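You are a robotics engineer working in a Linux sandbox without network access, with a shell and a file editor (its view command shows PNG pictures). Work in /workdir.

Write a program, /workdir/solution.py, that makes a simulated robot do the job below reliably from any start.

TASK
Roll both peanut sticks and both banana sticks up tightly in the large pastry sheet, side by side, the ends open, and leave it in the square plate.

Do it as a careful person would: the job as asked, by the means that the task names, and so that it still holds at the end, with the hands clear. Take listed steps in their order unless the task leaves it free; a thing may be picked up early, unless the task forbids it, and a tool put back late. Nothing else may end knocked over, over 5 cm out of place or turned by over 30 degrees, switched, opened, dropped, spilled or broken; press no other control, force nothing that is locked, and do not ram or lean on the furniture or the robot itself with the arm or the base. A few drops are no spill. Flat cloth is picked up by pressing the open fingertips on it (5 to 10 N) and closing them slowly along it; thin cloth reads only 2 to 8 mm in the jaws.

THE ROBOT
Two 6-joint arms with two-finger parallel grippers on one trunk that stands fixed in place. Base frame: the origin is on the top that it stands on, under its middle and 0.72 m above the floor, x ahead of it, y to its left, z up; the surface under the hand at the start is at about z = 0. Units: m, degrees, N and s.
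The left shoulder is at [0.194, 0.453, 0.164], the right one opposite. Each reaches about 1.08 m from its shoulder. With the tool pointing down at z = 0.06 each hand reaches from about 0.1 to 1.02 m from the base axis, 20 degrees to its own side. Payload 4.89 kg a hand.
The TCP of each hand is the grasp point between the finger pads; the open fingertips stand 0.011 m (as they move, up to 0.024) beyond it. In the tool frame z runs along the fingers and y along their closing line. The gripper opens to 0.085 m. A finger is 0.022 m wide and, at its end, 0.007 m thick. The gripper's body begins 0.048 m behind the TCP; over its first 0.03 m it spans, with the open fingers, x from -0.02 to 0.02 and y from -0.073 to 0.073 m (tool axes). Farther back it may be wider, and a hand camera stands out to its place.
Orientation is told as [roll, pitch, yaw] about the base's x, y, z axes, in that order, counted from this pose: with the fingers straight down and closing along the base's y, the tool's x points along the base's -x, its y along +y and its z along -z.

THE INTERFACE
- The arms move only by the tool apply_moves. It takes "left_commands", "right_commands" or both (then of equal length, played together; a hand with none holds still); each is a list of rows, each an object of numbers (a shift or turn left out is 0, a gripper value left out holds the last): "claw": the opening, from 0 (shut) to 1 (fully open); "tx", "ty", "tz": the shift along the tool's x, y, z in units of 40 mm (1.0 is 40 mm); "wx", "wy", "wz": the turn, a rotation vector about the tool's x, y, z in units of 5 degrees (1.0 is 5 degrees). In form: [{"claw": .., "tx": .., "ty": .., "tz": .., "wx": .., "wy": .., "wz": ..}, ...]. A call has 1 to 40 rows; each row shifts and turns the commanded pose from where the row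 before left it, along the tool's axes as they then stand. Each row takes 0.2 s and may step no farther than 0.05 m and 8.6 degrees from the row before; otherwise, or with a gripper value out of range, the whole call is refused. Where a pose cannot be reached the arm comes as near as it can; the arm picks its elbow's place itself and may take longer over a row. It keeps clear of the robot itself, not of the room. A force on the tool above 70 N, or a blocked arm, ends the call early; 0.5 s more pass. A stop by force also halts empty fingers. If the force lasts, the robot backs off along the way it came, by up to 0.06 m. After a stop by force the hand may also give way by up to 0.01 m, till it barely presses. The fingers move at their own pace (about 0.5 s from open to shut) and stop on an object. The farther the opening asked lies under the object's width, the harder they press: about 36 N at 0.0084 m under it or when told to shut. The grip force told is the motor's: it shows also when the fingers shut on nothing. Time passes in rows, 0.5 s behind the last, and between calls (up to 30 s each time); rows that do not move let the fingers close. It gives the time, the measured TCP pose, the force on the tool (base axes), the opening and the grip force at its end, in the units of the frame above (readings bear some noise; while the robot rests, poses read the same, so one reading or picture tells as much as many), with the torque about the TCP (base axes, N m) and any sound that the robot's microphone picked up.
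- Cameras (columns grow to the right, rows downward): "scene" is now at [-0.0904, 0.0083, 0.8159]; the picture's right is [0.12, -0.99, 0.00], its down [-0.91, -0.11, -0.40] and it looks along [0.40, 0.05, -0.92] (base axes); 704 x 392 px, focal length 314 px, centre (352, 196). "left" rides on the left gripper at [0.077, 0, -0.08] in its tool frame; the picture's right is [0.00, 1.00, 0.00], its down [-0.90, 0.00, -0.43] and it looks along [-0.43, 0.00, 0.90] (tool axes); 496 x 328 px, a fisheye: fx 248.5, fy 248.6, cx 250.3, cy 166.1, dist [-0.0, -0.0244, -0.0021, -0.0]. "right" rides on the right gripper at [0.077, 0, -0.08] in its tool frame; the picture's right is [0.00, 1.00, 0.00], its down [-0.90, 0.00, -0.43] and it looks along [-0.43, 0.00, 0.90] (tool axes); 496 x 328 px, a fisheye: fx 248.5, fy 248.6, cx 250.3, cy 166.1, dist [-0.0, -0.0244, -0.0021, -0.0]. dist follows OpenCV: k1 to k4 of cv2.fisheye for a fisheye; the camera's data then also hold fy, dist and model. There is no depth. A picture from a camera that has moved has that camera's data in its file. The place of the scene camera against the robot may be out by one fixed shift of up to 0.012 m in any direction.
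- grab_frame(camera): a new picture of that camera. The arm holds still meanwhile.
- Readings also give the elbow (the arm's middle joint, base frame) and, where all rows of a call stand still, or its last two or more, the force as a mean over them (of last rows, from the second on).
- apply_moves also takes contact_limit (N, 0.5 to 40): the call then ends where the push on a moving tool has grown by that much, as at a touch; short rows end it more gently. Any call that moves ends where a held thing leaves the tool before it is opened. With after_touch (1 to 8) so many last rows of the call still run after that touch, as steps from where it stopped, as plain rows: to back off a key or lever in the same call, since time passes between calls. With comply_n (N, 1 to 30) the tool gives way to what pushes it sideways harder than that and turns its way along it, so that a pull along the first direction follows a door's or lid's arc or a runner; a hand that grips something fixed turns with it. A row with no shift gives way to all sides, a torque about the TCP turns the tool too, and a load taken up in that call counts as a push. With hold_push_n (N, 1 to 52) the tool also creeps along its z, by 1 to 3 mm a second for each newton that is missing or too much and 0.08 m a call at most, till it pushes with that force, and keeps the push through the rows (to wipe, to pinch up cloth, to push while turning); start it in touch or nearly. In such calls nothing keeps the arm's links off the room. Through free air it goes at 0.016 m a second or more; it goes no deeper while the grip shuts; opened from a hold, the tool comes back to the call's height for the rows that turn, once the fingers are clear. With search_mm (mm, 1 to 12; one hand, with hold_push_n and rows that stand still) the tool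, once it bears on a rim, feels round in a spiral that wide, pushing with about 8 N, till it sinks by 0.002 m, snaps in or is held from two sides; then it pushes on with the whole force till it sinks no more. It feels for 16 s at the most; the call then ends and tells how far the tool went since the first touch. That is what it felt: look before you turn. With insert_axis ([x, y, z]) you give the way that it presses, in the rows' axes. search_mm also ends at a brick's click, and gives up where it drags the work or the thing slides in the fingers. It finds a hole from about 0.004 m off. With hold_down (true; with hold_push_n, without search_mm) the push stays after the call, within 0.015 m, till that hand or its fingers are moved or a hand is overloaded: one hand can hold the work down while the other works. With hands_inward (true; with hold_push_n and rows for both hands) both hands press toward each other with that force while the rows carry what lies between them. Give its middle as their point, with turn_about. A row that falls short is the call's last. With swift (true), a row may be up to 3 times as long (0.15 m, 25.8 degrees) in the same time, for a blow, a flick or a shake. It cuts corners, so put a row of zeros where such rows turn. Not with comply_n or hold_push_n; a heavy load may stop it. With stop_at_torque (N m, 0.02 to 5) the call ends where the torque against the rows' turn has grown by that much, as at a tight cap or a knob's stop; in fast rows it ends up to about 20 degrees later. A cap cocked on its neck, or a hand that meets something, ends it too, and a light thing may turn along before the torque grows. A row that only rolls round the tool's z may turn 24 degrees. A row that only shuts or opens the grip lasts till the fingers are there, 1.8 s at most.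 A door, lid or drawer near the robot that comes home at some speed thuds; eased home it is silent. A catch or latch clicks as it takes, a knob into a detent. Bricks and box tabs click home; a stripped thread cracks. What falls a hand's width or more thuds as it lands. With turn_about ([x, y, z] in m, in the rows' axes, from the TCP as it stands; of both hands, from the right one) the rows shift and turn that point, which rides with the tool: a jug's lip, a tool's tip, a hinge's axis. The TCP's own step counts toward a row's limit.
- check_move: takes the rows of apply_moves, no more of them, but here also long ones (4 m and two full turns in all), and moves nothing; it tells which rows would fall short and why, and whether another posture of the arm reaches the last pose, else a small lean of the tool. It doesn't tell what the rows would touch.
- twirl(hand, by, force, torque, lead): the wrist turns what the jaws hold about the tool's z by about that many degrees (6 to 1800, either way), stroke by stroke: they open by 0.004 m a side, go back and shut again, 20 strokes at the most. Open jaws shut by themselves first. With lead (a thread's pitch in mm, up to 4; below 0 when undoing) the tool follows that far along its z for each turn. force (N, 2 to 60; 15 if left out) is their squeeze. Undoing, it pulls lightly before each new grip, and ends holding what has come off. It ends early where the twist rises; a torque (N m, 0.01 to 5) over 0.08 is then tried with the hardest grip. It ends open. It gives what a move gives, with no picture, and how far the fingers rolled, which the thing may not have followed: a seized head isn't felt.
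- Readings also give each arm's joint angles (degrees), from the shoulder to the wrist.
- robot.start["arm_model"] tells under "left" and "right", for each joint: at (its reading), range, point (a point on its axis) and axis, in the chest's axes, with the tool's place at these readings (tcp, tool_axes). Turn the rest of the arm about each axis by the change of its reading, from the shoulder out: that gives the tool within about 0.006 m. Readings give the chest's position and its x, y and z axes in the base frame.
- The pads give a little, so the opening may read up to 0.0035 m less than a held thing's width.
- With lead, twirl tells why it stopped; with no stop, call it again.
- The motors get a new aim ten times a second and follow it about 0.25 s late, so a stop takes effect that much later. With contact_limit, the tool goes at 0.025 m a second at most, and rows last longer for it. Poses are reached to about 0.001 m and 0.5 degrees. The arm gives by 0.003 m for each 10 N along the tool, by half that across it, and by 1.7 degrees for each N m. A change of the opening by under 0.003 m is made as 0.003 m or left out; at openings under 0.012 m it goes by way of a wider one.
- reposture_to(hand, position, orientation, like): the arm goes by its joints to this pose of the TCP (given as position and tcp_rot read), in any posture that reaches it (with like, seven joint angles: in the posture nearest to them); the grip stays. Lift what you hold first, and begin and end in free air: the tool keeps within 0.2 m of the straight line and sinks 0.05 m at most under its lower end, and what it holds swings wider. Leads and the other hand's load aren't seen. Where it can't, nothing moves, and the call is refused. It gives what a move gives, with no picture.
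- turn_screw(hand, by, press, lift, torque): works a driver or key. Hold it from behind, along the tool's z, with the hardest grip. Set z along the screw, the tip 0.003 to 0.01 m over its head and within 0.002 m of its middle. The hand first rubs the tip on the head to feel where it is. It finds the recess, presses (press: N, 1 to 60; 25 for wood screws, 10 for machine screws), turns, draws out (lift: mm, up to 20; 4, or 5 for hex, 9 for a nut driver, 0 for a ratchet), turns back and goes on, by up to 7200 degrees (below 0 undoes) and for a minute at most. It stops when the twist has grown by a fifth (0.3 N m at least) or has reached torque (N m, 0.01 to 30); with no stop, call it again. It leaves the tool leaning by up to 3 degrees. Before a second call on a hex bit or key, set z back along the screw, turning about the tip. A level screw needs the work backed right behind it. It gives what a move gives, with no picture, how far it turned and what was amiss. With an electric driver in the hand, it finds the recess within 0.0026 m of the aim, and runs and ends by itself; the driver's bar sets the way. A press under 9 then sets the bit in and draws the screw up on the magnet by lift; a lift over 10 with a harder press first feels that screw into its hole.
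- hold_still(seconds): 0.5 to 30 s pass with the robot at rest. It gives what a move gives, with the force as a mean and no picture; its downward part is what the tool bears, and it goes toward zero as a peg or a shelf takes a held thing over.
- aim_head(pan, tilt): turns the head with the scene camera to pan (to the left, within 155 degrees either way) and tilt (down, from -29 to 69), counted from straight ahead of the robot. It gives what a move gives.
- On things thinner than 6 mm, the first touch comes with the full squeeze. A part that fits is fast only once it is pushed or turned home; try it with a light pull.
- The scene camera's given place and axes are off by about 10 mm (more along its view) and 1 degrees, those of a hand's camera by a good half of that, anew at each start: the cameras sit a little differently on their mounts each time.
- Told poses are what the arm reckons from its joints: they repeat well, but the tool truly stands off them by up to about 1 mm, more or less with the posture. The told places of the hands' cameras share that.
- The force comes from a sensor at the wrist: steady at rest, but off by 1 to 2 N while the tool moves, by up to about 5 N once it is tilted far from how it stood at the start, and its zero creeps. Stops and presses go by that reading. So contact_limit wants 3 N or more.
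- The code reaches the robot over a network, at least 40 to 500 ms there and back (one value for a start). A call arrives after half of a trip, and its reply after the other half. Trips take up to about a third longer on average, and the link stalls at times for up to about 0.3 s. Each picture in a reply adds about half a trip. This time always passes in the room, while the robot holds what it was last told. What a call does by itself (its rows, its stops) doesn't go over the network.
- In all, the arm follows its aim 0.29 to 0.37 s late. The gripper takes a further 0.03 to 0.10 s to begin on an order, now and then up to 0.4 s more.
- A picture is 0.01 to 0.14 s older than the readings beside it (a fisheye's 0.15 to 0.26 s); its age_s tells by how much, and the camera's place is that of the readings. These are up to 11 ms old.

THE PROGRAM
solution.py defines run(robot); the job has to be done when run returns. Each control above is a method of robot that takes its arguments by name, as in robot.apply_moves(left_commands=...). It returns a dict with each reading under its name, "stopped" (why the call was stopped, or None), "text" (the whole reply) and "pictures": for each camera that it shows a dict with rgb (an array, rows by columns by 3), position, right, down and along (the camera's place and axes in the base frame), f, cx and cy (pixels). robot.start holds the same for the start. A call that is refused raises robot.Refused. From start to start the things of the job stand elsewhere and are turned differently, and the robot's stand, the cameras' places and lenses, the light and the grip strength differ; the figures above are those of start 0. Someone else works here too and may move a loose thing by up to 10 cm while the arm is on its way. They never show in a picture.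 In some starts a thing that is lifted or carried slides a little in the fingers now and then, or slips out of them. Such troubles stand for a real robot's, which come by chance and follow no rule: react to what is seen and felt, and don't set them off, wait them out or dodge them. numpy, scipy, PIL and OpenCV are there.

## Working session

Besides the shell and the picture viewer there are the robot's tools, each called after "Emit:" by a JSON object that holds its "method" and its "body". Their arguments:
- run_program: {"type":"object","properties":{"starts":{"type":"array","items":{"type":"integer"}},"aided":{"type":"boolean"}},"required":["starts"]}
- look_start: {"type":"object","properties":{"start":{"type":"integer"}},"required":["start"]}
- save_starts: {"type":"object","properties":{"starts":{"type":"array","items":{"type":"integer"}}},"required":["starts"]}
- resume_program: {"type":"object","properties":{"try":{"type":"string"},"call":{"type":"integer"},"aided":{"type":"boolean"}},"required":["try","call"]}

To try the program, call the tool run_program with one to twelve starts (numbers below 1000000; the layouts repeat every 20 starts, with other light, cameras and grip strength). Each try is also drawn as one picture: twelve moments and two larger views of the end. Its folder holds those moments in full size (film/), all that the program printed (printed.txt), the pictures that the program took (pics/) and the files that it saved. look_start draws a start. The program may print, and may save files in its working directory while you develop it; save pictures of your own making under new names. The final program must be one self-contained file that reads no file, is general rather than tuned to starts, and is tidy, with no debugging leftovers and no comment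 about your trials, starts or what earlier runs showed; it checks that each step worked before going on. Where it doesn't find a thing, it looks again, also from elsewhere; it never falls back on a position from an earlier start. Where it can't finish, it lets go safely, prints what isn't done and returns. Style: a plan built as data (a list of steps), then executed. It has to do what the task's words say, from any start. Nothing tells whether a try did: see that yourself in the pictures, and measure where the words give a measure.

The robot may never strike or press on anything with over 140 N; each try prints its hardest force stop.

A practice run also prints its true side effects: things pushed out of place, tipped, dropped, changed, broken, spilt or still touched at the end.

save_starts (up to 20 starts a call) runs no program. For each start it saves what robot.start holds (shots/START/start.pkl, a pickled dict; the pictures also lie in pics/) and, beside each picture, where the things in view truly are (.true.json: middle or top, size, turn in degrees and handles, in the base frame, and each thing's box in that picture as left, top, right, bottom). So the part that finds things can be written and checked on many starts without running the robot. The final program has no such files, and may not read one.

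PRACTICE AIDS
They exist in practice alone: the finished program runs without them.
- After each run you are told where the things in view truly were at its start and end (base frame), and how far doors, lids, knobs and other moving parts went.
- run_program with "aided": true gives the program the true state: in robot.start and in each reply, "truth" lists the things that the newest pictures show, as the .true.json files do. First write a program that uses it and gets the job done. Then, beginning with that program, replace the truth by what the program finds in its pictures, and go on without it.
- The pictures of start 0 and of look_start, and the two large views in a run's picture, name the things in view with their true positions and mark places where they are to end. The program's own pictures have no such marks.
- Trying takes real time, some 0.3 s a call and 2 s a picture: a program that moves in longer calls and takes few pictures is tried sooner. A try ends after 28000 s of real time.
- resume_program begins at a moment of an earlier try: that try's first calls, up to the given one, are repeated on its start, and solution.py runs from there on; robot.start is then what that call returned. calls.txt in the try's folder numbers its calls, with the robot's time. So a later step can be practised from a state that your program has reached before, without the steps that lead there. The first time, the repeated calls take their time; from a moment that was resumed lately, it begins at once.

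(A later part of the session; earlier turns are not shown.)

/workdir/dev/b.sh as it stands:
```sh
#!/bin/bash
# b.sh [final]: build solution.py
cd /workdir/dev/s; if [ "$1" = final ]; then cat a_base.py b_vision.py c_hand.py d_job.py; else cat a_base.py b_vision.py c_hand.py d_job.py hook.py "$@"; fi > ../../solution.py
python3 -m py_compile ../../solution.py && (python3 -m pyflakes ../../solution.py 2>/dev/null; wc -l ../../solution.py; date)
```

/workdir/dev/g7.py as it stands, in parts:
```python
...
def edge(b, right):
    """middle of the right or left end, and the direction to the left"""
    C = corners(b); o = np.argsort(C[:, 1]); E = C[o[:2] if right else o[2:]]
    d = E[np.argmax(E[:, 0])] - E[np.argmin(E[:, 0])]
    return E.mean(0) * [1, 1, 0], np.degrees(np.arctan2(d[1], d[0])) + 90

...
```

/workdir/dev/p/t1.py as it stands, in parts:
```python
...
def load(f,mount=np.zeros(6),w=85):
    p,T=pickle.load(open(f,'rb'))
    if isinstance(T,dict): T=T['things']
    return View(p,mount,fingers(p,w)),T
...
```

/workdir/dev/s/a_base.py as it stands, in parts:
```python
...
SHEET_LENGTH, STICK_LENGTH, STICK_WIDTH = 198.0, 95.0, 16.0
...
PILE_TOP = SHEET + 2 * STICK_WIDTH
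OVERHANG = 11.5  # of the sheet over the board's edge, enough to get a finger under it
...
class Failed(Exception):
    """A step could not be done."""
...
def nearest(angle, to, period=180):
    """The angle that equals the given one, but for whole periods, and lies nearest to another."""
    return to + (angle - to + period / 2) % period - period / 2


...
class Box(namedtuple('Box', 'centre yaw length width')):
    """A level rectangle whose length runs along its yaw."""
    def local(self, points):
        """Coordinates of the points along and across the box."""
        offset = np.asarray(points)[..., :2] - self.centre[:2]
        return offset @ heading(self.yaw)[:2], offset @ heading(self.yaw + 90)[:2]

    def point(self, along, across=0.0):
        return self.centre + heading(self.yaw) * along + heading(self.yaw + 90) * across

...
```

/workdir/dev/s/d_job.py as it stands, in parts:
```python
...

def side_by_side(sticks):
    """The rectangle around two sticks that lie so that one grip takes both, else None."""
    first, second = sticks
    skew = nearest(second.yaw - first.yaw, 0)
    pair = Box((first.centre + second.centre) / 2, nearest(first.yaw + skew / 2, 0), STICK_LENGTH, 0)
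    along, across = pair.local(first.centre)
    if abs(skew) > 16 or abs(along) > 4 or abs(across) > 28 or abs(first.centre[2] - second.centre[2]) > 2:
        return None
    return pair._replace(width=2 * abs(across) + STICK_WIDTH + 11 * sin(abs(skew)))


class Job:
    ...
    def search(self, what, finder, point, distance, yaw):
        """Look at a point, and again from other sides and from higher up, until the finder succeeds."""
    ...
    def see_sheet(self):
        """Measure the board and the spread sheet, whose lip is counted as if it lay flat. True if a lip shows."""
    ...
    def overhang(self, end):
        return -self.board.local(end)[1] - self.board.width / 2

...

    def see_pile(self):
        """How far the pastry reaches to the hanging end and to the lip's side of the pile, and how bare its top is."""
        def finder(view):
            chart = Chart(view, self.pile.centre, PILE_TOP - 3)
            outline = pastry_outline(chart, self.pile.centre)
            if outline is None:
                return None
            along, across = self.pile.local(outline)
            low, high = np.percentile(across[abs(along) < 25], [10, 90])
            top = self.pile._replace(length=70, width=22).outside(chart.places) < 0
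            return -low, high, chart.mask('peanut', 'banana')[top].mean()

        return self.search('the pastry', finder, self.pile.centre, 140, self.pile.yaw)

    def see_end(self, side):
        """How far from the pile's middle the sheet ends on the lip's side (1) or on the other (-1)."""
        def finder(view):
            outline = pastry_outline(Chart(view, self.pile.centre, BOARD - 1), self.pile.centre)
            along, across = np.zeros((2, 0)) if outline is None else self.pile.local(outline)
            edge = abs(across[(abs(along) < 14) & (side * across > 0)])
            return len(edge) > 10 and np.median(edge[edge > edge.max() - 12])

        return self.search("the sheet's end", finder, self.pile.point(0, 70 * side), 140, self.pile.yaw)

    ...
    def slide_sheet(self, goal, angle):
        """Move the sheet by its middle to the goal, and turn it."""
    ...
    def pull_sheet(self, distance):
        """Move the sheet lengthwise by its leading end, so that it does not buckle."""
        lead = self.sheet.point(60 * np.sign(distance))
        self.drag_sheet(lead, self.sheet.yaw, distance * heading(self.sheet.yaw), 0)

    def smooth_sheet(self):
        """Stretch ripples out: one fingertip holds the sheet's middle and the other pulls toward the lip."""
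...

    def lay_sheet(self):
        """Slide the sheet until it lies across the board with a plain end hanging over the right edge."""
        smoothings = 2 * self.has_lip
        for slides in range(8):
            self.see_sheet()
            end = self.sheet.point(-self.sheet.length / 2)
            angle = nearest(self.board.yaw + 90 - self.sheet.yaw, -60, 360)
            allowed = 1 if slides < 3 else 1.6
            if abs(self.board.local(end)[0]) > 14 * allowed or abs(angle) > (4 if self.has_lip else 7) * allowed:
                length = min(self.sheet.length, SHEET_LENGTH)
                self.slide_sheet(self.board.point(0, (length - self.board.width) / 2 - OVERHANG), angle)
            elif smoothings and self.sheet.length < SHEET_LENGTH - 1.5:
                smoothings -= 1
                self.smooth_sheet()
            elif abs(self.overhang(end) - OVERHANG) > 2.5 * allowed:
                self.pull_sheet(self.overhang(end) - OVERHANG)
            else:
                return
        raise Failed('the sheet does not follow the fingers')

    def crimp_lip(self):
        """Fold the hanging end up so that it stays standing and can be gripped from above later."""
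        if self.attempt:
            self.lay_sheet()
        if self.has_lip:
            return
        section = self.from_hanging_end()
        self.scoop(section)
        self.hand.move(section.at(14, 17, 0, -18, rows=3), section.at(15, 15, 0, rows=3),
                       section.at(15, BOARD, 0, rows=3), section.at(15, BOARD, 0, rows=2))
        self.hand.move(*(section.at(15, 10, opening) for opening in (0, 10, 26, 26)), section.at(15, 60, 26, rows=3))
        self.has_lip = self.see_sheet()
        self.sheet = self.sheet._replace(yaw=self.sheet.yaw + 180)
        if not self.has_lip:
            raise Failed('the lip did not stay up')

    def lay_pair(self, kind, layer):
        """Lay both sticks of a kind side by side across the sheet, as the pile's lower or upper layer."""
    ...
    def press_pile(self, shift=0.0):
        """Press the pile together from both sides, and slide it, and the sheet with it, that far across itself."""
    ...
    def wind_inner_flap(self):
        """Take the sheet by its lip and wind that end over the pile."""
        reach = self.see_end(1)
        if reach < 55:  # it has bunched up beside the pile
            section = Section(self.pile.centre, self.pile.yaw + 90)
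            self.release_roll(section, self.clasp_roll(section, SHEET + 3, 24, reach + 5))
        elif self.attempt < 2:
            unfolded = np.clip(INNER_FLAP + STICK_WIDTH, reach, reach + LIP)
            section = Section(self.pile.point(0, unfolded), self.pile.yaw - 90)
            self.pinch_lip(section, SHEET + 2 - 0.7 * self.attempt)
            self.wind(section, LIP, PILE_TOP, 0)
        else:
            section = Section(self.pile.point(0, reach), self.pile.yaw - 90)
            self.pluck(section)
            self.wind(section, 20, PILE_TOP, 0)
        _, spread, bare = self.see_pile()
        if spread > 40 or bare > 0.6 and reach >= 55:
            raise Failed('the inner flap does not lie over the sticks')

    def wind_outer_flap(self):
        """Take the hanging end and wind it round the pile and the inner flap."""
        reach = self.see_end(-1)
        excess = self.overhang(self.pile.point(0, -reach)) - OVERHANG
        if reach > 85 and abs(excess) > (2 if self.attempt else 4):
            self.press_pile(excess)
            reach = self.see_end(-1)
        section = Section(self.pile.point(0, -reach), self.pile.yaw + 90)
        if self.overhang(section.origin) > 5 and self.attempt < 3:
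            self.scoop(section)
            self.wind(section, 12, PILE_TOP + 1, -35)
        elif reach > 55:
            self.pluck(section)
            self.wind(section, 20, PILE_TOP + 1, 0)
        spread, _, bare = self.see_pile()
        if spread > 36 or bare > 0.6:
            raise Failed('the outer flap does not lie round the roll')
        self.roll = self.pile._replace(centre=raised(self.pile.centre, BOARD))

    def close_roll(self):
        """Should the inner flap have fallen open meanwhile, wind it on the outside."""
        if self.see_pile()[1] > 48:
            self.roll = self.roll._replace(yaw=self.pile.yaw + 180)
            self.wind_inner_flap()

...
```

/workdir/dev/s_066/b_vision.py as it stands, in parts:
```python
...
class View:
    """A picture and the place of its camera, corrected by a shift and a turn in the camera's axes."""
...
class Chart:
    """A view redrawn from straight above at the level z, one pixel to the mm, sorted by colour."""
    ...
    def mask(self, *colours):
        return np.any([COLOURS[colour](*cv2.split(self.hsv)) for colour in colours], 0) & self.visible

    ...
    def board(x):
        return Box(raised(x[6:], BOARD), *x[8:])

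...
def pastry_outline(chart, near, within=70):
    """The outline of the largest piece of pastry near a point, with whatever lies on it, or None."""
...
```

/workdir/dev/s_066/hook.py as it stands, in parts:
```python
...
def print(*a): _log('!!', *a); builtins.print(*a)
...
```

```bash
cd /workdir && python3 - <<'E'
p='dev/s/d_job.py'; s=open(p).read()
def rep(a,b,n=1):
    global s
    assert s.count(a)==n,(a,s.count(a)); s=s.replace(a,b)
a=s.index('    def lay_sheet'); b=s.index('    def crimp_lip')
s=s[:a]+'''    def lay_sheet(self):
        """Slide the sheet until it lies across the board with a plain end hanging over the right edge."""
        smoothings = 2 * self.has_lip
        for slides in range(9):
            self.see_sheet()
            end = self.sheet.point(-self.sheet.length / 2)
            angle = nearest(self.board.yaw + 90 - self.sheet.yaw, -60, 360)
            excess = self.overhang(end) - OVERHANG
            allowed = 1 if slides < 4 else 1.6
            if abs(angle) > 45:  # in the board's middle, where no corner droops far enough to catch on the edge
                self.slide_sheet(self.board.centre, angle)
            elif abs(self.board.local(end)[0]) > 14 * allowed or abs(angle) > (4 if self.has_lip else 7) * allowed:
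                self.slide_sheet(self.board.point(0, self.board.local(self.sheet.centre)[1]), angle)
            elif smoothings and self.sheet.length < SHEET_LENGTH - 2.5:
                smoothings -= 1
                self.smooth_sheet()
            elif abs(excess) > 2.5 * allowed:
                self.pull_sheet(excess + np.sign(excess))
            else:
                return
        raise Failed('the sheet does not follow the fingers')

'''+s[b:]
a=s.index('    def see_pile'); b=s.index('    def see_end')
s=s[:a]+'''    def see_pile(self):
        """How the pastry lies round the pile."""
        def finder(view):
            chart = Chart(view, self.pile.centre, PILE_TOP - 3)
            outline = pastry_outline(chart, self.pile.centre)
            if outline is None:
                return None
            along, across = self.pile.local(outline)
            low, high = np.percentile(across[abs(along) < 25], [10, 90])
            along, across = self.pile.local(chart.places)
            filling = chart.mask('peanut', 'banana') & (abs(along) < 35)
            fallen = filling & (abs(across) > 22) & (low < across) & (across < high)
            return Wrap(-low, high, filling[(abs(along) < 35) & (abs(across) < 11)].mean() > 0.6, fallen.sum() > 400)

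        return self.search('the pastry', finder, self.pile.centre, 140, self.pile.yaw)

'''+s[b:]
rep('''def side_by_side(sticks):''','''# How far the two flaps reach from the pile's middle, whether its top is bare and whether a stick lies beside it.
Wrap = namedtuple('Wrap', 'outer inner bare fallen')


def side_by_side(sticks):''')
rep('''        reach = self.see_end(1)
        if reach < 55:''','''        if self.attempt and self.see_pile().fallen:
            self.lay_pair('banana', 1)
            self.press_pile()
        reach = self.see_end(1)
        if reach < 55:''')
rep('''        _, spread, bare = self.see_pile()
        if spread > 40 or bare > 0.6 and reach >= 55:
''','''        wrap = self.see_pile()
        if wrap.inner > 40 or wrap.fallen or wrap.bare and reach >= 55:
''')
rep('''        reach = self.see_end(-1)
        excess =''','''        if self.attempt and self.see_pile().fallen:
            raise Failed('a stick has left the pile')
        reach = self.see_end(-1)
        excess =''')
rep('''        spread, _, bare = self.see_pile()
        if spread > 36 or bare > 0.6:
''','''        wrap = self.see_pile()
        if wrap.outer > 36 or wrap.bare or wrap.fallen:
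''')
rep('self.see_pile()[1] > 48','self.see_pile().inner > 48')
open(p,'w').write(s)
E
cat > /tmp/t.py <<'E'
import pickle,glob,sys,re
import numpy as np
exec(''.join(open(f'dev/s/{n}.py').read() for n in('a_base','b_vision','c_hand','d_job')))
for r in sorted(glob.glob('runs/053_*')+glob.glob('runs/066_*')+glob.glob('runs/070_*')):
    t=open(r+'/log.txt').read()
    ns=[int(x) for x in re.findall(r'\[(\d+)\] pic.*\n\s+seen the pastry',t)]
    st=sorted(glob.glob(r+'/state*.pkl')); o=[]
    for n in ns:
        S=pickle.load(open([f for f in st if int(f[-7:-4])<=n][-1],'rb'))
        pic,mount,hid,_=pickle.load(open(glob.glob(f'{r}/v{n:03d}_*.pkl')[0],'rb'))
        pile=Box(*S['pile']); chart=Chart(View(pic,mount,hid),pile.centre,PILE_TOP-3)
        outline=pastry_outline(chart,pile.centre); along,across=pile.local(outline)
        low,high=np.percentile(across[abs(along)<25],[10,90]); along,across=pile.local(chart.places)
        filling=chart.mask('peanut','banana')&(abs(along)<35)
        o.append(int((filling&(abs(across)>22)&(low<across)&(across<high)).sum()))
    print(r[5:],o)
E
python3 /tmp/t.py; dev/b.sh
```

```text
053_start500 [7, 13, 0, 0]
053_start501 [19, 0, 0]
053_start503 [448, 682, 947, 1773, 1621, 30, 315]
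053_start504 [0, 0, 0]
053_start505 [0, 0, 0]
053_start507 [8, 0, 0]
053_start508 [185, 0, 0]
053_start509 [0, 0, 0]
053_start510 [0, 0, 0]
053_start511 [4, 0, 0]
053_start513 [28, 0, 0]
053_start514 [27, 0, 0]
066_start500 [1168, 1070]
066_start503 [258, 0, 0]
066_start511 [1180, 156, 0, 0]
066_start514 [14, 0, 0]
066_start602 [167, 0, 0]
066_start606 [2, 0, 0]
066_start612 [0, 0, 0]
066_start615 [0, 0, 0]
066_start616 [31, 0, 0]
066_start617 [2, 1209, 1224, 1216, 1222, 1089, 1106, 1579]
066_start618 [0, 0, 0]
066_start619 [0, 0, 0]
070_start606 [1786]
1274 ../../solution.py
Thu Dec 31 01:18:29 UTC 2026
```

```bash
cd /workdir && sed -i 's/fallen.sum() > 400/fallen.sum() > 650/' dev/s/d_job.py && dev/b.sh && cp -r dev/s dev/s_072
```

```text
1274 ../../solution.py
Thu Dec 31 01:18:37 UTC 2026
```

Emit:
{"method": "run_program", "body": {"starts": [700,701,702,703,704,705,706,707,708,711,712,714]}}

```text
start 700: the program ran to its end; ended at 415 s after 269 calls; force stops 0; side effects: none; picture: runs/072_start700/film.png
truly, at the start (base frame, m): plate top [0.43, -0.151, 0.004], turned 90.0 degrees; large pastry sheet middle [0.181, 0.062, 0.008], its own corners [[0.075, 0.112, 0.008], [0.091, -0.012, 0.008], [0.287, 0.012, 0.008], [0.272, 0.136, 0.008]], 100% lying open; peanut stick middle [0.193, 0.344, 0.012], turned 0.0 degrees; peanut stick middle [0.193, 0.303, 0.012], turned 0.0 degrees; banana stick middle [0.193, 0.262, 0.012], turned 0.0 degrees; banana stick middle [0.193, 0.221, 0.012], turned 0.0 degrees; wide bowl middle [0.412, 0.073, 0.041], turned 90.0 degrees; pastry wrapper middle [0.412, 0.064, 0.01], its own corners [[0.441, 0.054, 0.012], [0.425, 0.09, 0.008], [0.386, 0.077, 0.006], [0.403, 0.034, 0.01]], 100%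 lying open; pastry wrapper middle [0.416, 0.053, 0.009], its own corners [[0.444, 0.036, 0.015], [0.437, 0.075, 0.008], [0.389, 0.069, 0.005], [0.393, 0.031, 0.01]], 100% lying open; pastry wrapper middle [0.419, 0.066, 0.01], its own corners [[0.455, 0.062, 0.014], [0.427, 0.097, 0.006], [0.385, 0.071, 0.006], [0.407, 0.034, 0.01]], 100% lying open; pastry wrapper middle [0.412, 0.068, 0.009], its own corners [[0.437, 0.051, 0.011], [0.434, 0.094, 0.006], [0.389, 0.082, 0.006], [0.387, 0.043, 0.006]], 100% lying open; pastry wrapper middle [0.433, 0.06, 0.011], its own corners [[0.46, 0.041, 0.022], [0.446, 0.085, 0.009], [0.405, 0.077, 0.008], [0.416, 0.039, 0.01]], 100% lying open; pastry wrapper middle [0.425, 0.049, 0.008], its own corners [[0.449, 0.033, 0.019], [0.451, 0.071, 0.006], [0.395, 0.065, 0.005], [0.404, 0.028, 0.01]], 100% lying open; pastry wrapper middle [0.43, 0.066, 0.009], its own corners [[0.464, 0.048, 0.023], [0.443, 0.091, 0.008], [0.398, 0.084, 0.006], [0.412, 0.042, 0.008]], 100% lying open; pastry wrapper middle [0.434, 0.073, 0.008], its own corners [[0.467, 0.057, 0.022], [0.449, 0.096, 0.011], [0.402, 0.088, 0.006], [0.414, 0.049, 0.008]], 100% lying open; pastry wrapper middle [0.431, 0.077, 0.007], its own corners [[0.466, 0.066, 0.02], [0.445, 0.106, 0.012], [0.395, 0.085, 0.005], [0.413, 0.05, 0.008]], 100% lying open
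truly, at the end (base frame, m): plate top [0.43, -0.151, 0.004], turned 90.0 degrees; large pastry sheet middle [0.178, 0.055, 0.017], its own corners [[0.226, 0.104, 0.013], [0.118, 0.059, 0.017], [0.118, 0.032, 0.02], [0.238, 0.063, 0.023]], 51% lying open; peanut stick middle [0.177, 0.051, 0.017], turned 9.0 degrees; banana stick middle [0.18, 0.064, 0.031], turned 8.0 degrees; banana stick middle [0.178, 0.076, 0.017], turned 7.0 degrees; square plate middle [0.43, -0.151, 0.018], turned 90.0 degrees; peanut roll middle [0.464, -0.115, 0.009], turned 123.0 degrees; peanut roll middle [0.471, -0.104, 0.009], turned 123.0 degrees; peanut roll middle [0.48, -0.097, 0.009], turned 123.0 degrees; peanut roll middle [0.488, -0.091, 0.011], turned 126.0 degrees; wide bowl middle [0.412, 0.073, 0.041], turned 90.0 degrees; pastry wrapper middle [0.414, 0.044, 0.006], its own corners [[0.435, 0.035, 0.007], [0.416, 0.072, 0.004], [0.392, 0.052, 0.004], [0.411, 0.019, 0.019]], 100% lying open; pastry wrapper middle [0.425, 0.049, 0.008], its own corners [[0.449, 0.033, 0.019], [0.451, 0.071, 0.006], [0.395, 0.065, 0.005], [0.404, 0.028, 0.01]], 100% lying open; pastry wrapper middle [0.416, 0.053, 0.009], its own corners [[0.444, 0.036, 0.015], [0.437, 0.075, 0.008], [0.389, 0.069, 0.005], [0.393, 0.031, 0.01]], 100% lying open; pastry wrapper middle [0.433, 0.06, 0.011], its own corners [[0.46, 0.041, 0.022], [0.446, 0.085, 0.009], [0.405, 0.077, 0.008], [0.416, 0.039, 0.01]], 100% lying open; pastry wrapper middle [0.412, 0.064, 0.01], its own corners [[0.441, 0.054, 0.012], [0.425, 0.09, 0.008], [0.386, 0.077, 0.006], [0.403, 0.034, 0.01]], 100% lying open
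Could not put the roll in the plate: a closed roll is not to be seen.
Could not put the roll in the plate: a closed roll is not to be seen.
Could not put the roll in the plate: a closed roll is not to be seen.
Could not put the roll in the plate: a closed roll is not to be seen.
Could not put the roll in the plate: a closed roll is not to be seen.
Not done: put the roll in the plate; leave the roll tightly closed.

start 701: the program ran to its end; ended at 399 s after 250 calls; force stops 0; side effects: none; picture: runs/072_start701/film.png
truly, at the start (base frame, m): plate top [0.48, -0.151, 0.004], turned 90.0 degrees; large pastry sheet middle [0.267, 0.051, 0.008], its own corners [[0.166, 0.111, 0.008], [0.17, -0.014, 0.008], [0.368, -0.009, 0.008], [0.364, 0.116, 0.008]], 100% lying open; peanut stick middle [0.243, 0.344, 0.012], turned 0.0 degrees; peanut stick middle [0.243, 0.303, 0.012], turned 0.0 degrees; banana stick middle [0.243, 0.262, 0.012], turned 0.0 degrees; banana stick middle [0.243, 0.221, 0.012], turned 0.0 degrees; wide bowl middle [0.462, 0.073, 0.041], turned 90.0 degrees; pastry wrapper middle [0.483, 0.06, 0.011], its own corners [[0.51, 0.041, 0.022], [0.496, 0.085, 0.009], [0.455, 0.077, 0.008], [0.466, 0.039, 0.01]], 100% lying open; pastry wrapper middle [0.466, 0.053, 0.009], its own corners [[0.494, 0.036, 0.015], [0.487, 0.075, 0.008], [0.439, 0.069, 0.005], [0.443, 0.031, 0.01]], 100% lying open; pastry wrapper middle [0.462, 0.064, 0.01], its own corners [[0.491, 0.054, 0.012], [0.475, 0.09, 0.008], [0.436, 0.077, 0.006], [0.453, 0.034, 0.01]], 100% lying open; pastry wrapper middle [0.475, 0.049, 0.008], its own corners [[0.499, 0.033, 0.019], [0.501, 0.071, 0.006], [0.445, 0.065, 0.005], [0.454, 0.028, 0.01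]], 100% lying open; pastry wrapper middle [0.469, 0.066, 0.01], its own corners [[0.505, 0.062, 0.014], [0.477, 0.097, 0.006], [0.435, 0.071, 0.006], [0.457, 0.034, 0.01]], 100% lying open; pastry wrapper middle [0.48, 0.066, 0.009], its own corners [[0.514, 0.048, 0.023], [0.493, 0.091, 0.008], [0.448, 0.084, 0.006], [0.462, 0.042, 0.008]], 100% lying open; pastry wrapper middle [0.462, 0.068, 0.009], its own corners [[0.487, 0.051, 0.011], [0.484, 0.094, 0.006], [0.439, 0.082, 0.006], [0.437, 0.043, 0.006]], 100% lying open; pastry wrapper middle [0.484, 0.073, 0.008], its own corners [[0.517, 0.057, 0.022], [0.499, 0.096, 0.011], [0.452, 0.088, 0.006], [0.464, 0.049, 0.008]], 100% lying open; pastry wrapper middle [0.481, 0.077, 0.007], its own corners [[0.516, 0.066, 0.02], [0.495, 0.106, 0.012], [0.445, 0.085, 0.005], [0.463, 0.05, 0.008]], 100% lying open
truly, at the end (base frame, m): plate top [0.48, -0.151, 0.004], turned 90.0 degrees; large pastry sheet middle [0.482, -0.144, 0.018], its own corners [[0.538, -0.177, 0.02], [0.452, -0.094, 0.022], [0.447, -0.091, 0.014], [0.534, -0.18, 0.013]], 41% lying open; banana stick middle [0.503, -0.124, 0.014], turned -46.0 degrees; square plate middle [0.48, -0.151, 0.018], turned 90.0 degrees; peanut roll middle [0.515, -0.113, 0.009], turned 125.0 degrees; peanut roll middle [0.522, -0.104, 0.009], turned 125.0 degrees; peanut roll middle [0.53, -0.097, 0.009], turned 124.0 degrees; peanut roll middle [0.538, -0.091, 0.011], turned 127.0 degrees; pastry wrapper middle [0.466, 0.053, 0.009], its own corners [[0.494, 0.036, 0.015], [0.487, 0.075, 0.008], [0.439, 0.069, 0.005], [0.443, 0.031, 0.01]], 100% lying open; pastry wrapper middle [0.483, 0.06, 0.011], its own corners [[0.51, 0.041, 0.022], [0.496, 0.085, 0.009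], [0.455, 0.077, 0.008], [0.466, 0.039, 0.01]], 100% lying open; wide bowl middle [0.462, 0.073, 0.041], turned 90.0 degrees; pastry wrapper middle [0.48, 0.066, 0.009], its own corners [[0.514, 0.048, 0.023], [0.493, 0.091, 0.008], [0.448, 0.084, 0.006], [0.462, 0.042, 0.008]], 100% lying open; pastry wrapper middle [0.462, 0.064, 0.01], its own corners [[0.491, 0.054, 0.012], [0.475, 0.09, 0.008], [0.436, 0.077, 0.006], [0.453, 0.034, 0.01]], 100% lying open; pastry wrapper middle [0.469, 0.066, 0.01], its own corners [[0.505, 0.062, 0.014], [0.477, 0.097, 0.006], [0.435, 0.071, 0.006], [0.457, 0.034, 0.01]], 100% lying open; pastry wrapper middle [0.458, 0.061, 0.006], its own corners [[0.461, 0.033, 0.009], [0.485, 0.065, 0.006], [0.456, 0.089, 0.004], [0.43, 0.057, 0.004]], 100% lying open; pastry wrapper middle [0.462, 0.068, 0.009], its own corners [[0.487, 0.051, 0.011], [0.484, 0.094, 0.006], [0.439, 0.082, 0.006], [0.437, 0.043, 0.006]], 100% lying open
Could not crimp a lip into the hanging end: the jaws did not get the sheet.
Could not lay the banana sticks on them: a banana stick is not to be seen.
Could not lay the banana sticks on them: a banana stick is not to be seen.
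Could not lay the banana sticks on them: a banana stick is not to be seen.
Could not put the roll in the plate: the roll does not lie in the plate.
Could not put the roll in the plate: the roll lies too wide open for the jaws.
Could not put the roll in the plate: the roll lies too wide open for the jaws.
Could not put the roll in the plate: the roll lies too wide open for the jaws.
Could not put the roll in the plate: the roll lies too wide open for the jaws.
Not done: put the roll in the plate; leave the roll tightly closed.

start 702: the program ran to its end; ended at 259 s after 184 calls; force stops 0; side effects: none; picture: runs/072_start702/film.png
truly, at the start (base frame, m): plate top [0.48, -0.201, 0.004], turned 90.0 degrees; large pastry sheet middle [0.248, 0.0, 0.008], its own corners [[0.149, 0.063, 0.008], [0.149, -0.062, 0.008], [0.347, -0.062, 0.008], [0.347, 0.063, 0.008]], 100% lying open; peanut stick middle [0.244, 0.286, 0.012], turned 3.0 degrees; peanut stick middle [0.246, 0.245, 0.012], turned 3.0 degrees; banana stick middle [0.248, 0.204, 0.012], turned 3.0 degrees; banana stick middle [0.251, 0.163, 0.012], turned 3.0 degrees; wide bowl middle [0.462, 0.023, 0.041], turned 90.0 degrees; pastry wrapper middle [0.462, 0.014, 0.01], its own corners [[0.491, 0.004, 0.012], [0.475, 0.04, 0.008], [0.436, 0.027, 0.006], [0.453, -0.016, 0.01]], 100% lying open; pastry wrapper middle [0.469, 0.016, 0.01], its own corners [[0.505, 0.012, 0.014], [0.477, 0.047, 0.006], [0.435, 0.021, 0.006], [0.457, -0.016, 0.01]], 100% lying open; pastry wrapper middle [0.483, 0.01, 0.011], its own corners [[0.51, -0.009, 0.022], [0.496, 0.035, 0.009], [0.455, 0.027, 0.008], [0.466, -0.011, 0.01]], 100% lying open; pastry wrapper middle [0.498, 0.038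, 0.01], its own corners [[0.517, 0.018, 0.02], [0.508, 0.061, 0.027], [0.481, 0.057, 0.004], [0.481, 0.012, 0.004]], 93% lying open; pastry wrapper middle [0.48, 0.016, 0.009], its own corners [[0.514, -0.002, 0.023], [0.493, 0.041, 0.008], [0.448, 0.034, 0.006], [0.462, -0.008, 0.008]], 100% lying open; pastry wrapper middle [0.462, 0.018, 0.009], its own corners [[0.487, 0.001, 0.011], [0.484, 0.044, 0.006], [0.439, 0.032, 0.006], [0.437, -0.007, 0.006]], 100% lying open; pastry wrapper middle [0.484, 0.023, 0.008], its own corners [[0.517, 0.007, 0.022], [0.499, 0.046, 0.011], [0.452, 0.038, 0.006], [0.464, -0.001, 0.008]], 100% lying open; pastry wrapper middle [0.481, 0.027, 0.007], its own corners [[0.516, 0.016, 0.02], [0.495, 0.056, 0.012], [0.445, 0.035, 0.005], [0.463, 0.0, 0.008]], 100% lying open; pastry wrapper middle [0.466, 0.003, 0.009], its own corners [[0.494, -0.014, 0.015], [0.487, 0.025, 0.008], [0.439, 0.019, 0.005], [0.443, -0.019, 0.01]], 100% lying open
truly, at the end (base frame, m): plate top [0.48, -0.201, 0.004], turned 90.0 degrees; large pastry sheet middle [0.472, -0.204, 0.026], its own corners [[0.495, -0.263, 0.033], [0.419, -0.178, 0.028], [0.45, -0.144, 0.025], [0.528, -0.235, 0.025]], 25% lying open; peanut stick middle [0.477, -0.199, 0.013], turned -46.0 degrees; peanut stick middle [0.464, -0.21, 0.013], turned -46.0 degrees; banana stick middle [0.463, -0.211, 0.029], turned -48.0 degrees; square plate middle [0.48, -0.201, 0.018], turned 90.0 degrees; peanut roll middle [0.514, -0.165, 0.009], turned 123.0 degrees; peanut roll middle [0.521, -0.154, 0.009], turned 123.0 degrees; peanut roll middle [0.53, -0.147, 0.009], turned 123.0 degrees; peanut roll middle [0.538, -0.141, 0.011], turned 126.0 degrees; wide bowl middle [0.462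, 0.023, 0.041], turned 90.0 degrees; pastry wrapper middle [0.462, 0.014, 0.01], its own corners [[0.491, 0.004, 0.012], [0.475, 0.04, 0.008], [0.436, 0.027, 0.006], [0.453, -0.016, 0.01]], 100% lying open; pastry wrapper middle [0.469, 0.016, 0.01], its own corners [[0.505, 0.012, 0.014], [0.477, 0.047, 0.006], [0.435, 0.021, 0.006], [0.457, -0.016, 0.01]], 100% lying open; pastry wrapper middle [0.483, 0.01, 0.011], its own corners [[0.51, -0.009, 0.022], [0.496, 0.035, 0.009], [0.455, 0.027, 0.008], [0.466, -0.011, 0.01]], 100% lying open; pastry wrapper middle [0.48, 0.016, 0.009], its own corners [[0.514, -0.002, 0.023], [0.493, 0.041, 0.008], [0.448, 0.034, 0.006], [0.462, -0.008, 0.008]], 100% lying open; pastry wrapper middle [0.484, 0.023, 0.008], its own corners [[0.517, 0.007, 0.022], [0.499, 0.046, 0.011], [0.452, 0.038, 0.006], [0.464, -0.001, 0.008]], 100% lying open
The roll lies in the plate.

start 703: the program ran to its end; ended at 248 s after 161 calls; force stops 0; side effects: none; picture: runs/072_start703/film.png
truly, at the start (base frame, m): plate top [0.48, -0.201, 0.004], turned 90.0 degrees; large pastry sheet middle [0.25, 0.001, 0.008], its own corners [[0.15, 0.062, 0.008], [0.152, -0.063, 0.008], [0.35, -0.06, 0.008], [0.348, 0.065, 0.008]], 100% lying open; peanut stick middle [0.235, 0.275, 0.012], turned 3.0 degrees; peanut stick middle [0.237, 0.234, 0.012], turned 3.0 degrees; banana stick middle [0.24, 0.193, 0.012], turned 3.0 degrees; banana stick middle [0.242, 0.152, 0.012], turned 3.0 degrees; peanut middle [0.477, 0.217, 0.024], turned -157.0 degrees; peanut middle [0.441, 0.214, 0.026], turned 171.0 degrees; wide bowl middle [0.462, 0.023, 0.041], turned 90.0 degrees; peanut middle [0.436, 0.209, 0.022], turned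 42.0 degrees; peanut middle [0.47, 0.197, 0.024], turned 125.0 degrees; peanut middle [0.443, 0.198, 0.023], turned -119.0 degrees; water tub middle [0.597, 0.215, 0.038], turned 90.0 degrees; ribbed bowl middle [0.47, 0.179, 0.041], turned 90.0 degrees; peanut middle [0.513, 0.191, 0.024], turned -72.0 degrees; peanut middle [0.428, 0.198, 0.022], turned -50.0 degrees
truly, at the end (base frame, m): plate top [0.479, -0.201, 0.004], turned 90.0 degrees; large pastry sheet middle [0.473, -0.201, 0.025], its own corners [[0.5, -0.259, 0.033], [0.418, -0.171, 0.034], [0.449, -0.14, 0.023], [0.532, -0.231, 0.024]], 25% lying open; peanut stick middle [0.479, -0.198, 0.013], turned -46.0 degrees; peanut stick middle [0.466, -0.208, 0.013], turned -46.0 degrees; square plate middle [0.48, -0.201, 0.018], turned 90.0 degrees; peanut roll middle [0.514, -0.165, 0.009], turned 123.0 degrees; peanut roll middle [0.521, -0.154, 0.009], turned 123.0 degrees; peanut roll middle [0.53, -0.147, 0.009], turned 123.0 degrees; peanut roll middle [0.538, -0.141, 0.011], turned 126.0 degrees; wide bowl middle [0.462, 0.023, 0.041], turned 90.0 degrees; pastry wrapper middle [0.462, 0.014, 0.01], its own corners [[0.491, 0.004, 0.012], [0.475, 0.04, 0.008], [0.436, 0.027, 0.006], [0.453, -0.016, 0.01]], 100% lying open; pastry wrapper middle [0.469, 0.016, 0.01], its own corners [[0.505, 0.012, 0.014], [0.477, 0.047, 0.006], [0.435, 0.021, 0.006], [0.457, -0.016, 0.01]], 100% lying open; pastry wrapper middle [0.483, 0.01, 0.011], its own corners [[0.51, -0.009, 0.022], [0.496, 0.035, 0.009], [0.455, 0.027, 0.008], [0.466, -0.011, 0.01]], 100% lying open; pastry wrapper middle [0.48, 0.016, 0.009], its own corners [[0.514, -0.002, 0.023], [0.493, 0.041, 0.008], [0.448, 0.034, 0.006], [0.462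, -0.008, 0.008]], 100% lying open; pastry wrapper middle [0.484, 0.023, 0.008], its own corners [[0.517, 0.007, 0.022], [0.499, 0.046, 0.011], [0.452, 0.038, 0.006], [0.464, -0.001, 0.008]], 100% lying open; pastry wrapper middle [0.481, 0.027, 0.007], its own corners [[0.516, 0.016, 0.02], [0.495, 0.056, 0.012], [0.445, 0.035, 0.005], [0.463, 0.0, 0.008]], 100% lying open
The roll lies in the plate.

start 704: the program ran to its end; ended at 202 s after 99 calls; force stops 0; side effects: none; picture: runs/072_start704/film.png
truly, at the start (base frame, m): plate top [0.43, -0.151, 0.004], turned 90.0 degrees; large pastry sheet middle [0.199, 0.058, 0.008], its own corners [[0.101, 0.122, 0.008], [0.099, -0.003, 0.008], [0.297, -0.006, 0.008], [0.299, 0.119, 0.008]], 100% lying open; peanut stick middle [0.187, 0.328, 0.012], turned 0.0 degrees; peanut stick middle [0.186, 0.287, 0.012], turned 0.0 degrees; banana stick middle [0.186, 0.246, 0.012], turned 0.0 degrees; banana stick middle [0.186, 0.205, 0.012], turned 0.0 degrees; wide bowl middle [0.412, 0.073, 0.041], turned 90.0 degrees; pastry wrapper middle [0.412, 0.064, 0.01], its own corners [[0.441, 0.054, 0.012], [0.425, 0.09, 0.008], [0.386, 0.077, 0.006], [0.403, 0.034, 0.01]], 100% lying open; pastry wrapper middle [0.419, 0.066, 0.01], its own corners [[0.455, 0.062, 0.014], [0.427, 0.097, 0.006], [0.385, 0.071, 0.006], [0.407, 0.034, 0.01]], 100% lying open; pastry wrapper middle [0.412, 0.068, 0.009], its own corners [[0.437, 0.051, 0.011], [0.434, 0.094, 0.006], [0.389, 0.082, 0.006], [0.387, 0.043, 0.006]], 100% lying open; pastry wrapper middle [0.416, 0.053, 0.009], its own corners [[0.444, 0.036, 0.015], [0.437, 0.075, 0.008], [0.389, 0.069, 0.005], [0.393, 0.031, 0.01]], 100% lying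 open; pastry wrapper middle [0.433, 0.06, 0.011], its own corners [[0.46, 0.041, 0.022], [0.446, 0.085, 0.009], [0.405, 0.077, 0.008], [0.416, 0.039, 0.01]], 100% lying open; pastry wrapper middle [0.43, 0.066, 0.009], its own corners [[0.464, 0.048, 0.023], [0.443, 0.091, 0.008], [0.398, 0.084, 0.006], [0.412, 0.042, 0.008]], 100% lying open; pastry wrapper middle [0.425, 0.049, 0.008], its own corners [[0.449, 0.033, 0.019], [0.451, 0.071, 0.006], [0.395, 0.065, 0.005], [0.404, 0.028, 0.01]], 100% lying open; pastry wrapper middle [0.414, 0.044, 0.006], its own corners [[0.435, 0.035, 0.007], [0.416, 0.072, 0.004], [0.392, 0.052, 0.004], [0.411, 0.019, 0.019]], 100% lying open; pastry wrapper middle [0.434, 0.073, 0.008], its own corners [[0.467, 0.057, 0.022], [0.449, 0.096, 0.011], [0.402, 0.088, 0.006], [0.414, 0.049, 0.008]], 100% lying open
truly, at the end (base frame, m): plate top [0.43, -0.151, 0.004], turned 90.0 degrees; large pastry sheet middle [0.2, 0.045, 0.009], its own corners [[0.143, -0.051, 0.021], [0.265, -0.05, 0.018], [0.258, 0.146, 0.008], [0.134, 0.141, 0.008]], 100% lying open; peanut stick middle [0.187, 0.328, 0.012], turned 0.0 degrees; peanut stick middle [0.186, 0.287, 0.012], turned 0.0 degrees; banana stick middle [0.186, 0.246, 0.012], turned 0.0 degrees; banana stick middle [0.186, 0.205, 0.012], turned 0.0 degrees; rolling board middle [0.199, 0.058, 0.004], turned -91.0 degrees; wide bowl middle [0.412, 0.073, 0.041], turned 90.0 degrees; pastry wrapper middle [0.412, 0.064, 0.01], its own corners [[0.441, 0.054, 0.012], [0.425, 0.09, 0.008], [0.386, 0.077, 0.006], [0.403, 0.034, 0.01]], 100% lying open; square plate middle [0.43, -0.151, 0.018], turned 90.0 degrees; pastry wrapper middle [0.419, 0.066, 0.01], its own corners [[0.455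, 0.062, 0.014], [0.427, 0.097, 0.006], [0.385, 0.071, 0.006], [0.407, 0.034, 0.01]], 100% lying open; pastry wrapper middle [0.433, 0.06, 0.011], its own corners [[0.46, 0.041, 0.022], [0.446, 0.085, 0.009], [0.405, 0.077, 0.008], [0.416, 0.039, 0.01]], 100% lying open; pastry wrapper middle [0.43, 0.066, 0.009], its own corners [[0.464, 0.048, 0.023], [0.443, 0.091, 0.008], [0.398, 0.084, 0.006], [0.412, 0.042, 0.008]], 100% lying open; pastry wrapper middle [0.434, 0.073, 0.008], its own corners [[0.467, 0.057, 0.022], [0.449, 0.096, 0.011], [0.402, 0.088, 0.006], [0.414, 0.049, 0.008]], 100% lying open; pastry wrapper middle [0.431, 0.077, 0.007], its own corners [[0.466, 0.066, 0.02], [0.445, 0.106, 0.012], [0.395, 0.085, 0.005], [0.413, 0.05, 0.008]], 100% lying open; peanut roll middle [0.464, -0.115, 0.009], turned 123.0 degrees
Could not crimp a lip into the hanging end: the jaws did not get the sheet.
Could not crimp a lip into the hanging end: the jaws did not get the sheet.
Could not crimp a lip into the hanging end: the jaws did not get the sheet.
Could not crimp a lip into the hanging end: the jaws did not get the sheet.
Not done: crimp a lip into the hanging end; turn the sheet round; lay the peanut sticks on the sheet; lay the banana sticks on them; press the sticks together; wind the inner flap round the sticks; wind the outer flap round them; close the roll on both sides; tighten the roll; find room in the plate; put the roll in the plate; leave the roll tightly closed.

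start 705: the program ran to its end; ended at 252 s after 174 calls; force stops 0; side effects: none; picture: runs/072_start705/film.png
truly, at the start (base frame, m): plate top [0.48, -0.151, 0.004], turned 90.0 degrees; large pastry sheet middle [0.249, 0.034, 0.008], its own corners [[0.148, 0.094, 0.008], [0.152, -0.031, 0.008], [0.35, -0.025, 0.008], [0.346, 0.1, 0.008]], 100% lying open; peanut stick middle [0.243, 0.344, 0.012], turned 0.0 degrees; peanut stick middle [0.243, 0.303, 0.012], turned 0.0 degrees; banana stick middle [0.243, 0.262, 0.012], turned 0.0 degrees; banana stick middle [0.243, 0.221, 0.012], turned 0.0 degrees; wide bowl middle [0.462, 0.073, 0.041], turned 90.0 degrees; pastry wrapper middle [0.483, 0.06, 0.011], its own corners [[0.51, 0.041, 0.022], [0.496, 0.085, 0.009], [0.455, 0.077, 0.008], [0.466, 0.039, 0.01]], 100% lying open; pastry wrapper middle [0.466, 0.053, 0.009], its own corners [[0.494, 0.036, 0.015], [0.487, 0.075, 0.008], [0.439, 0.069, 0.005], [0.443, 0.031, 0.01]], 100% lying open; pastry wrapper middle [0.475, 0.049, 0.008], its own corners [[0.499, 0.033, 0.019], [0.501, 0.071, 0.006], [0.445, 0.065, 0.005], [0.454, 0.028, 0.01]], 100% lying open; pastry wrapper middle [0.462, 0.064, 0.01], its own corners [[0.491, 0.054, 0.012], [0.475, 0.09, 0.008], [0.436, 0.077, 0.006], [0.453, 0.034, 0.01]], 100% lying open; pastry wrapper middle [0.469, 0.066, 0.01], its own corners [[0.505, 0.062, 0.014], [0.477, 0.097, 0.006], [0.435, 0.071, 0.006], [0.457, 0.034, 0.01]], 100% lying open; pastry wrapper middle [0.48, 0.066, 0.009], its own corners [[0.514, 0.048, 0.023], [0.493, 0.091, 0.008], [0.448, 0.084, 0.006], [0.462, 0.042, 0.008]], 100% lying open; pastry wrapper middle [0.462, 0.068, 0.009], its own corners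 [[0.487, 0.051, 0.011], [0.484, 0.094, 0.006], [0.439, 0.082, 0.006], [0.437, 0.043, 0.006]], 100% lying open; pastry wrapper middle [0.484, 0.073, 0.008], its own corners [[0.517, 0.057, 0.022], [0.499, 0.096, 0.011], [0.452, 0.088, 0.006], [0.464, 0.049, 0.008]], 100% lying open; pastry wrapper middle [0.481, 0.077, 0.007], its own corners [[0.516, 0.066, 0.02], [0.495, 0.106, 0.012], [0.445, 0.085, 0.005], [0.463, 0.05, 0.008]], 100% lying open
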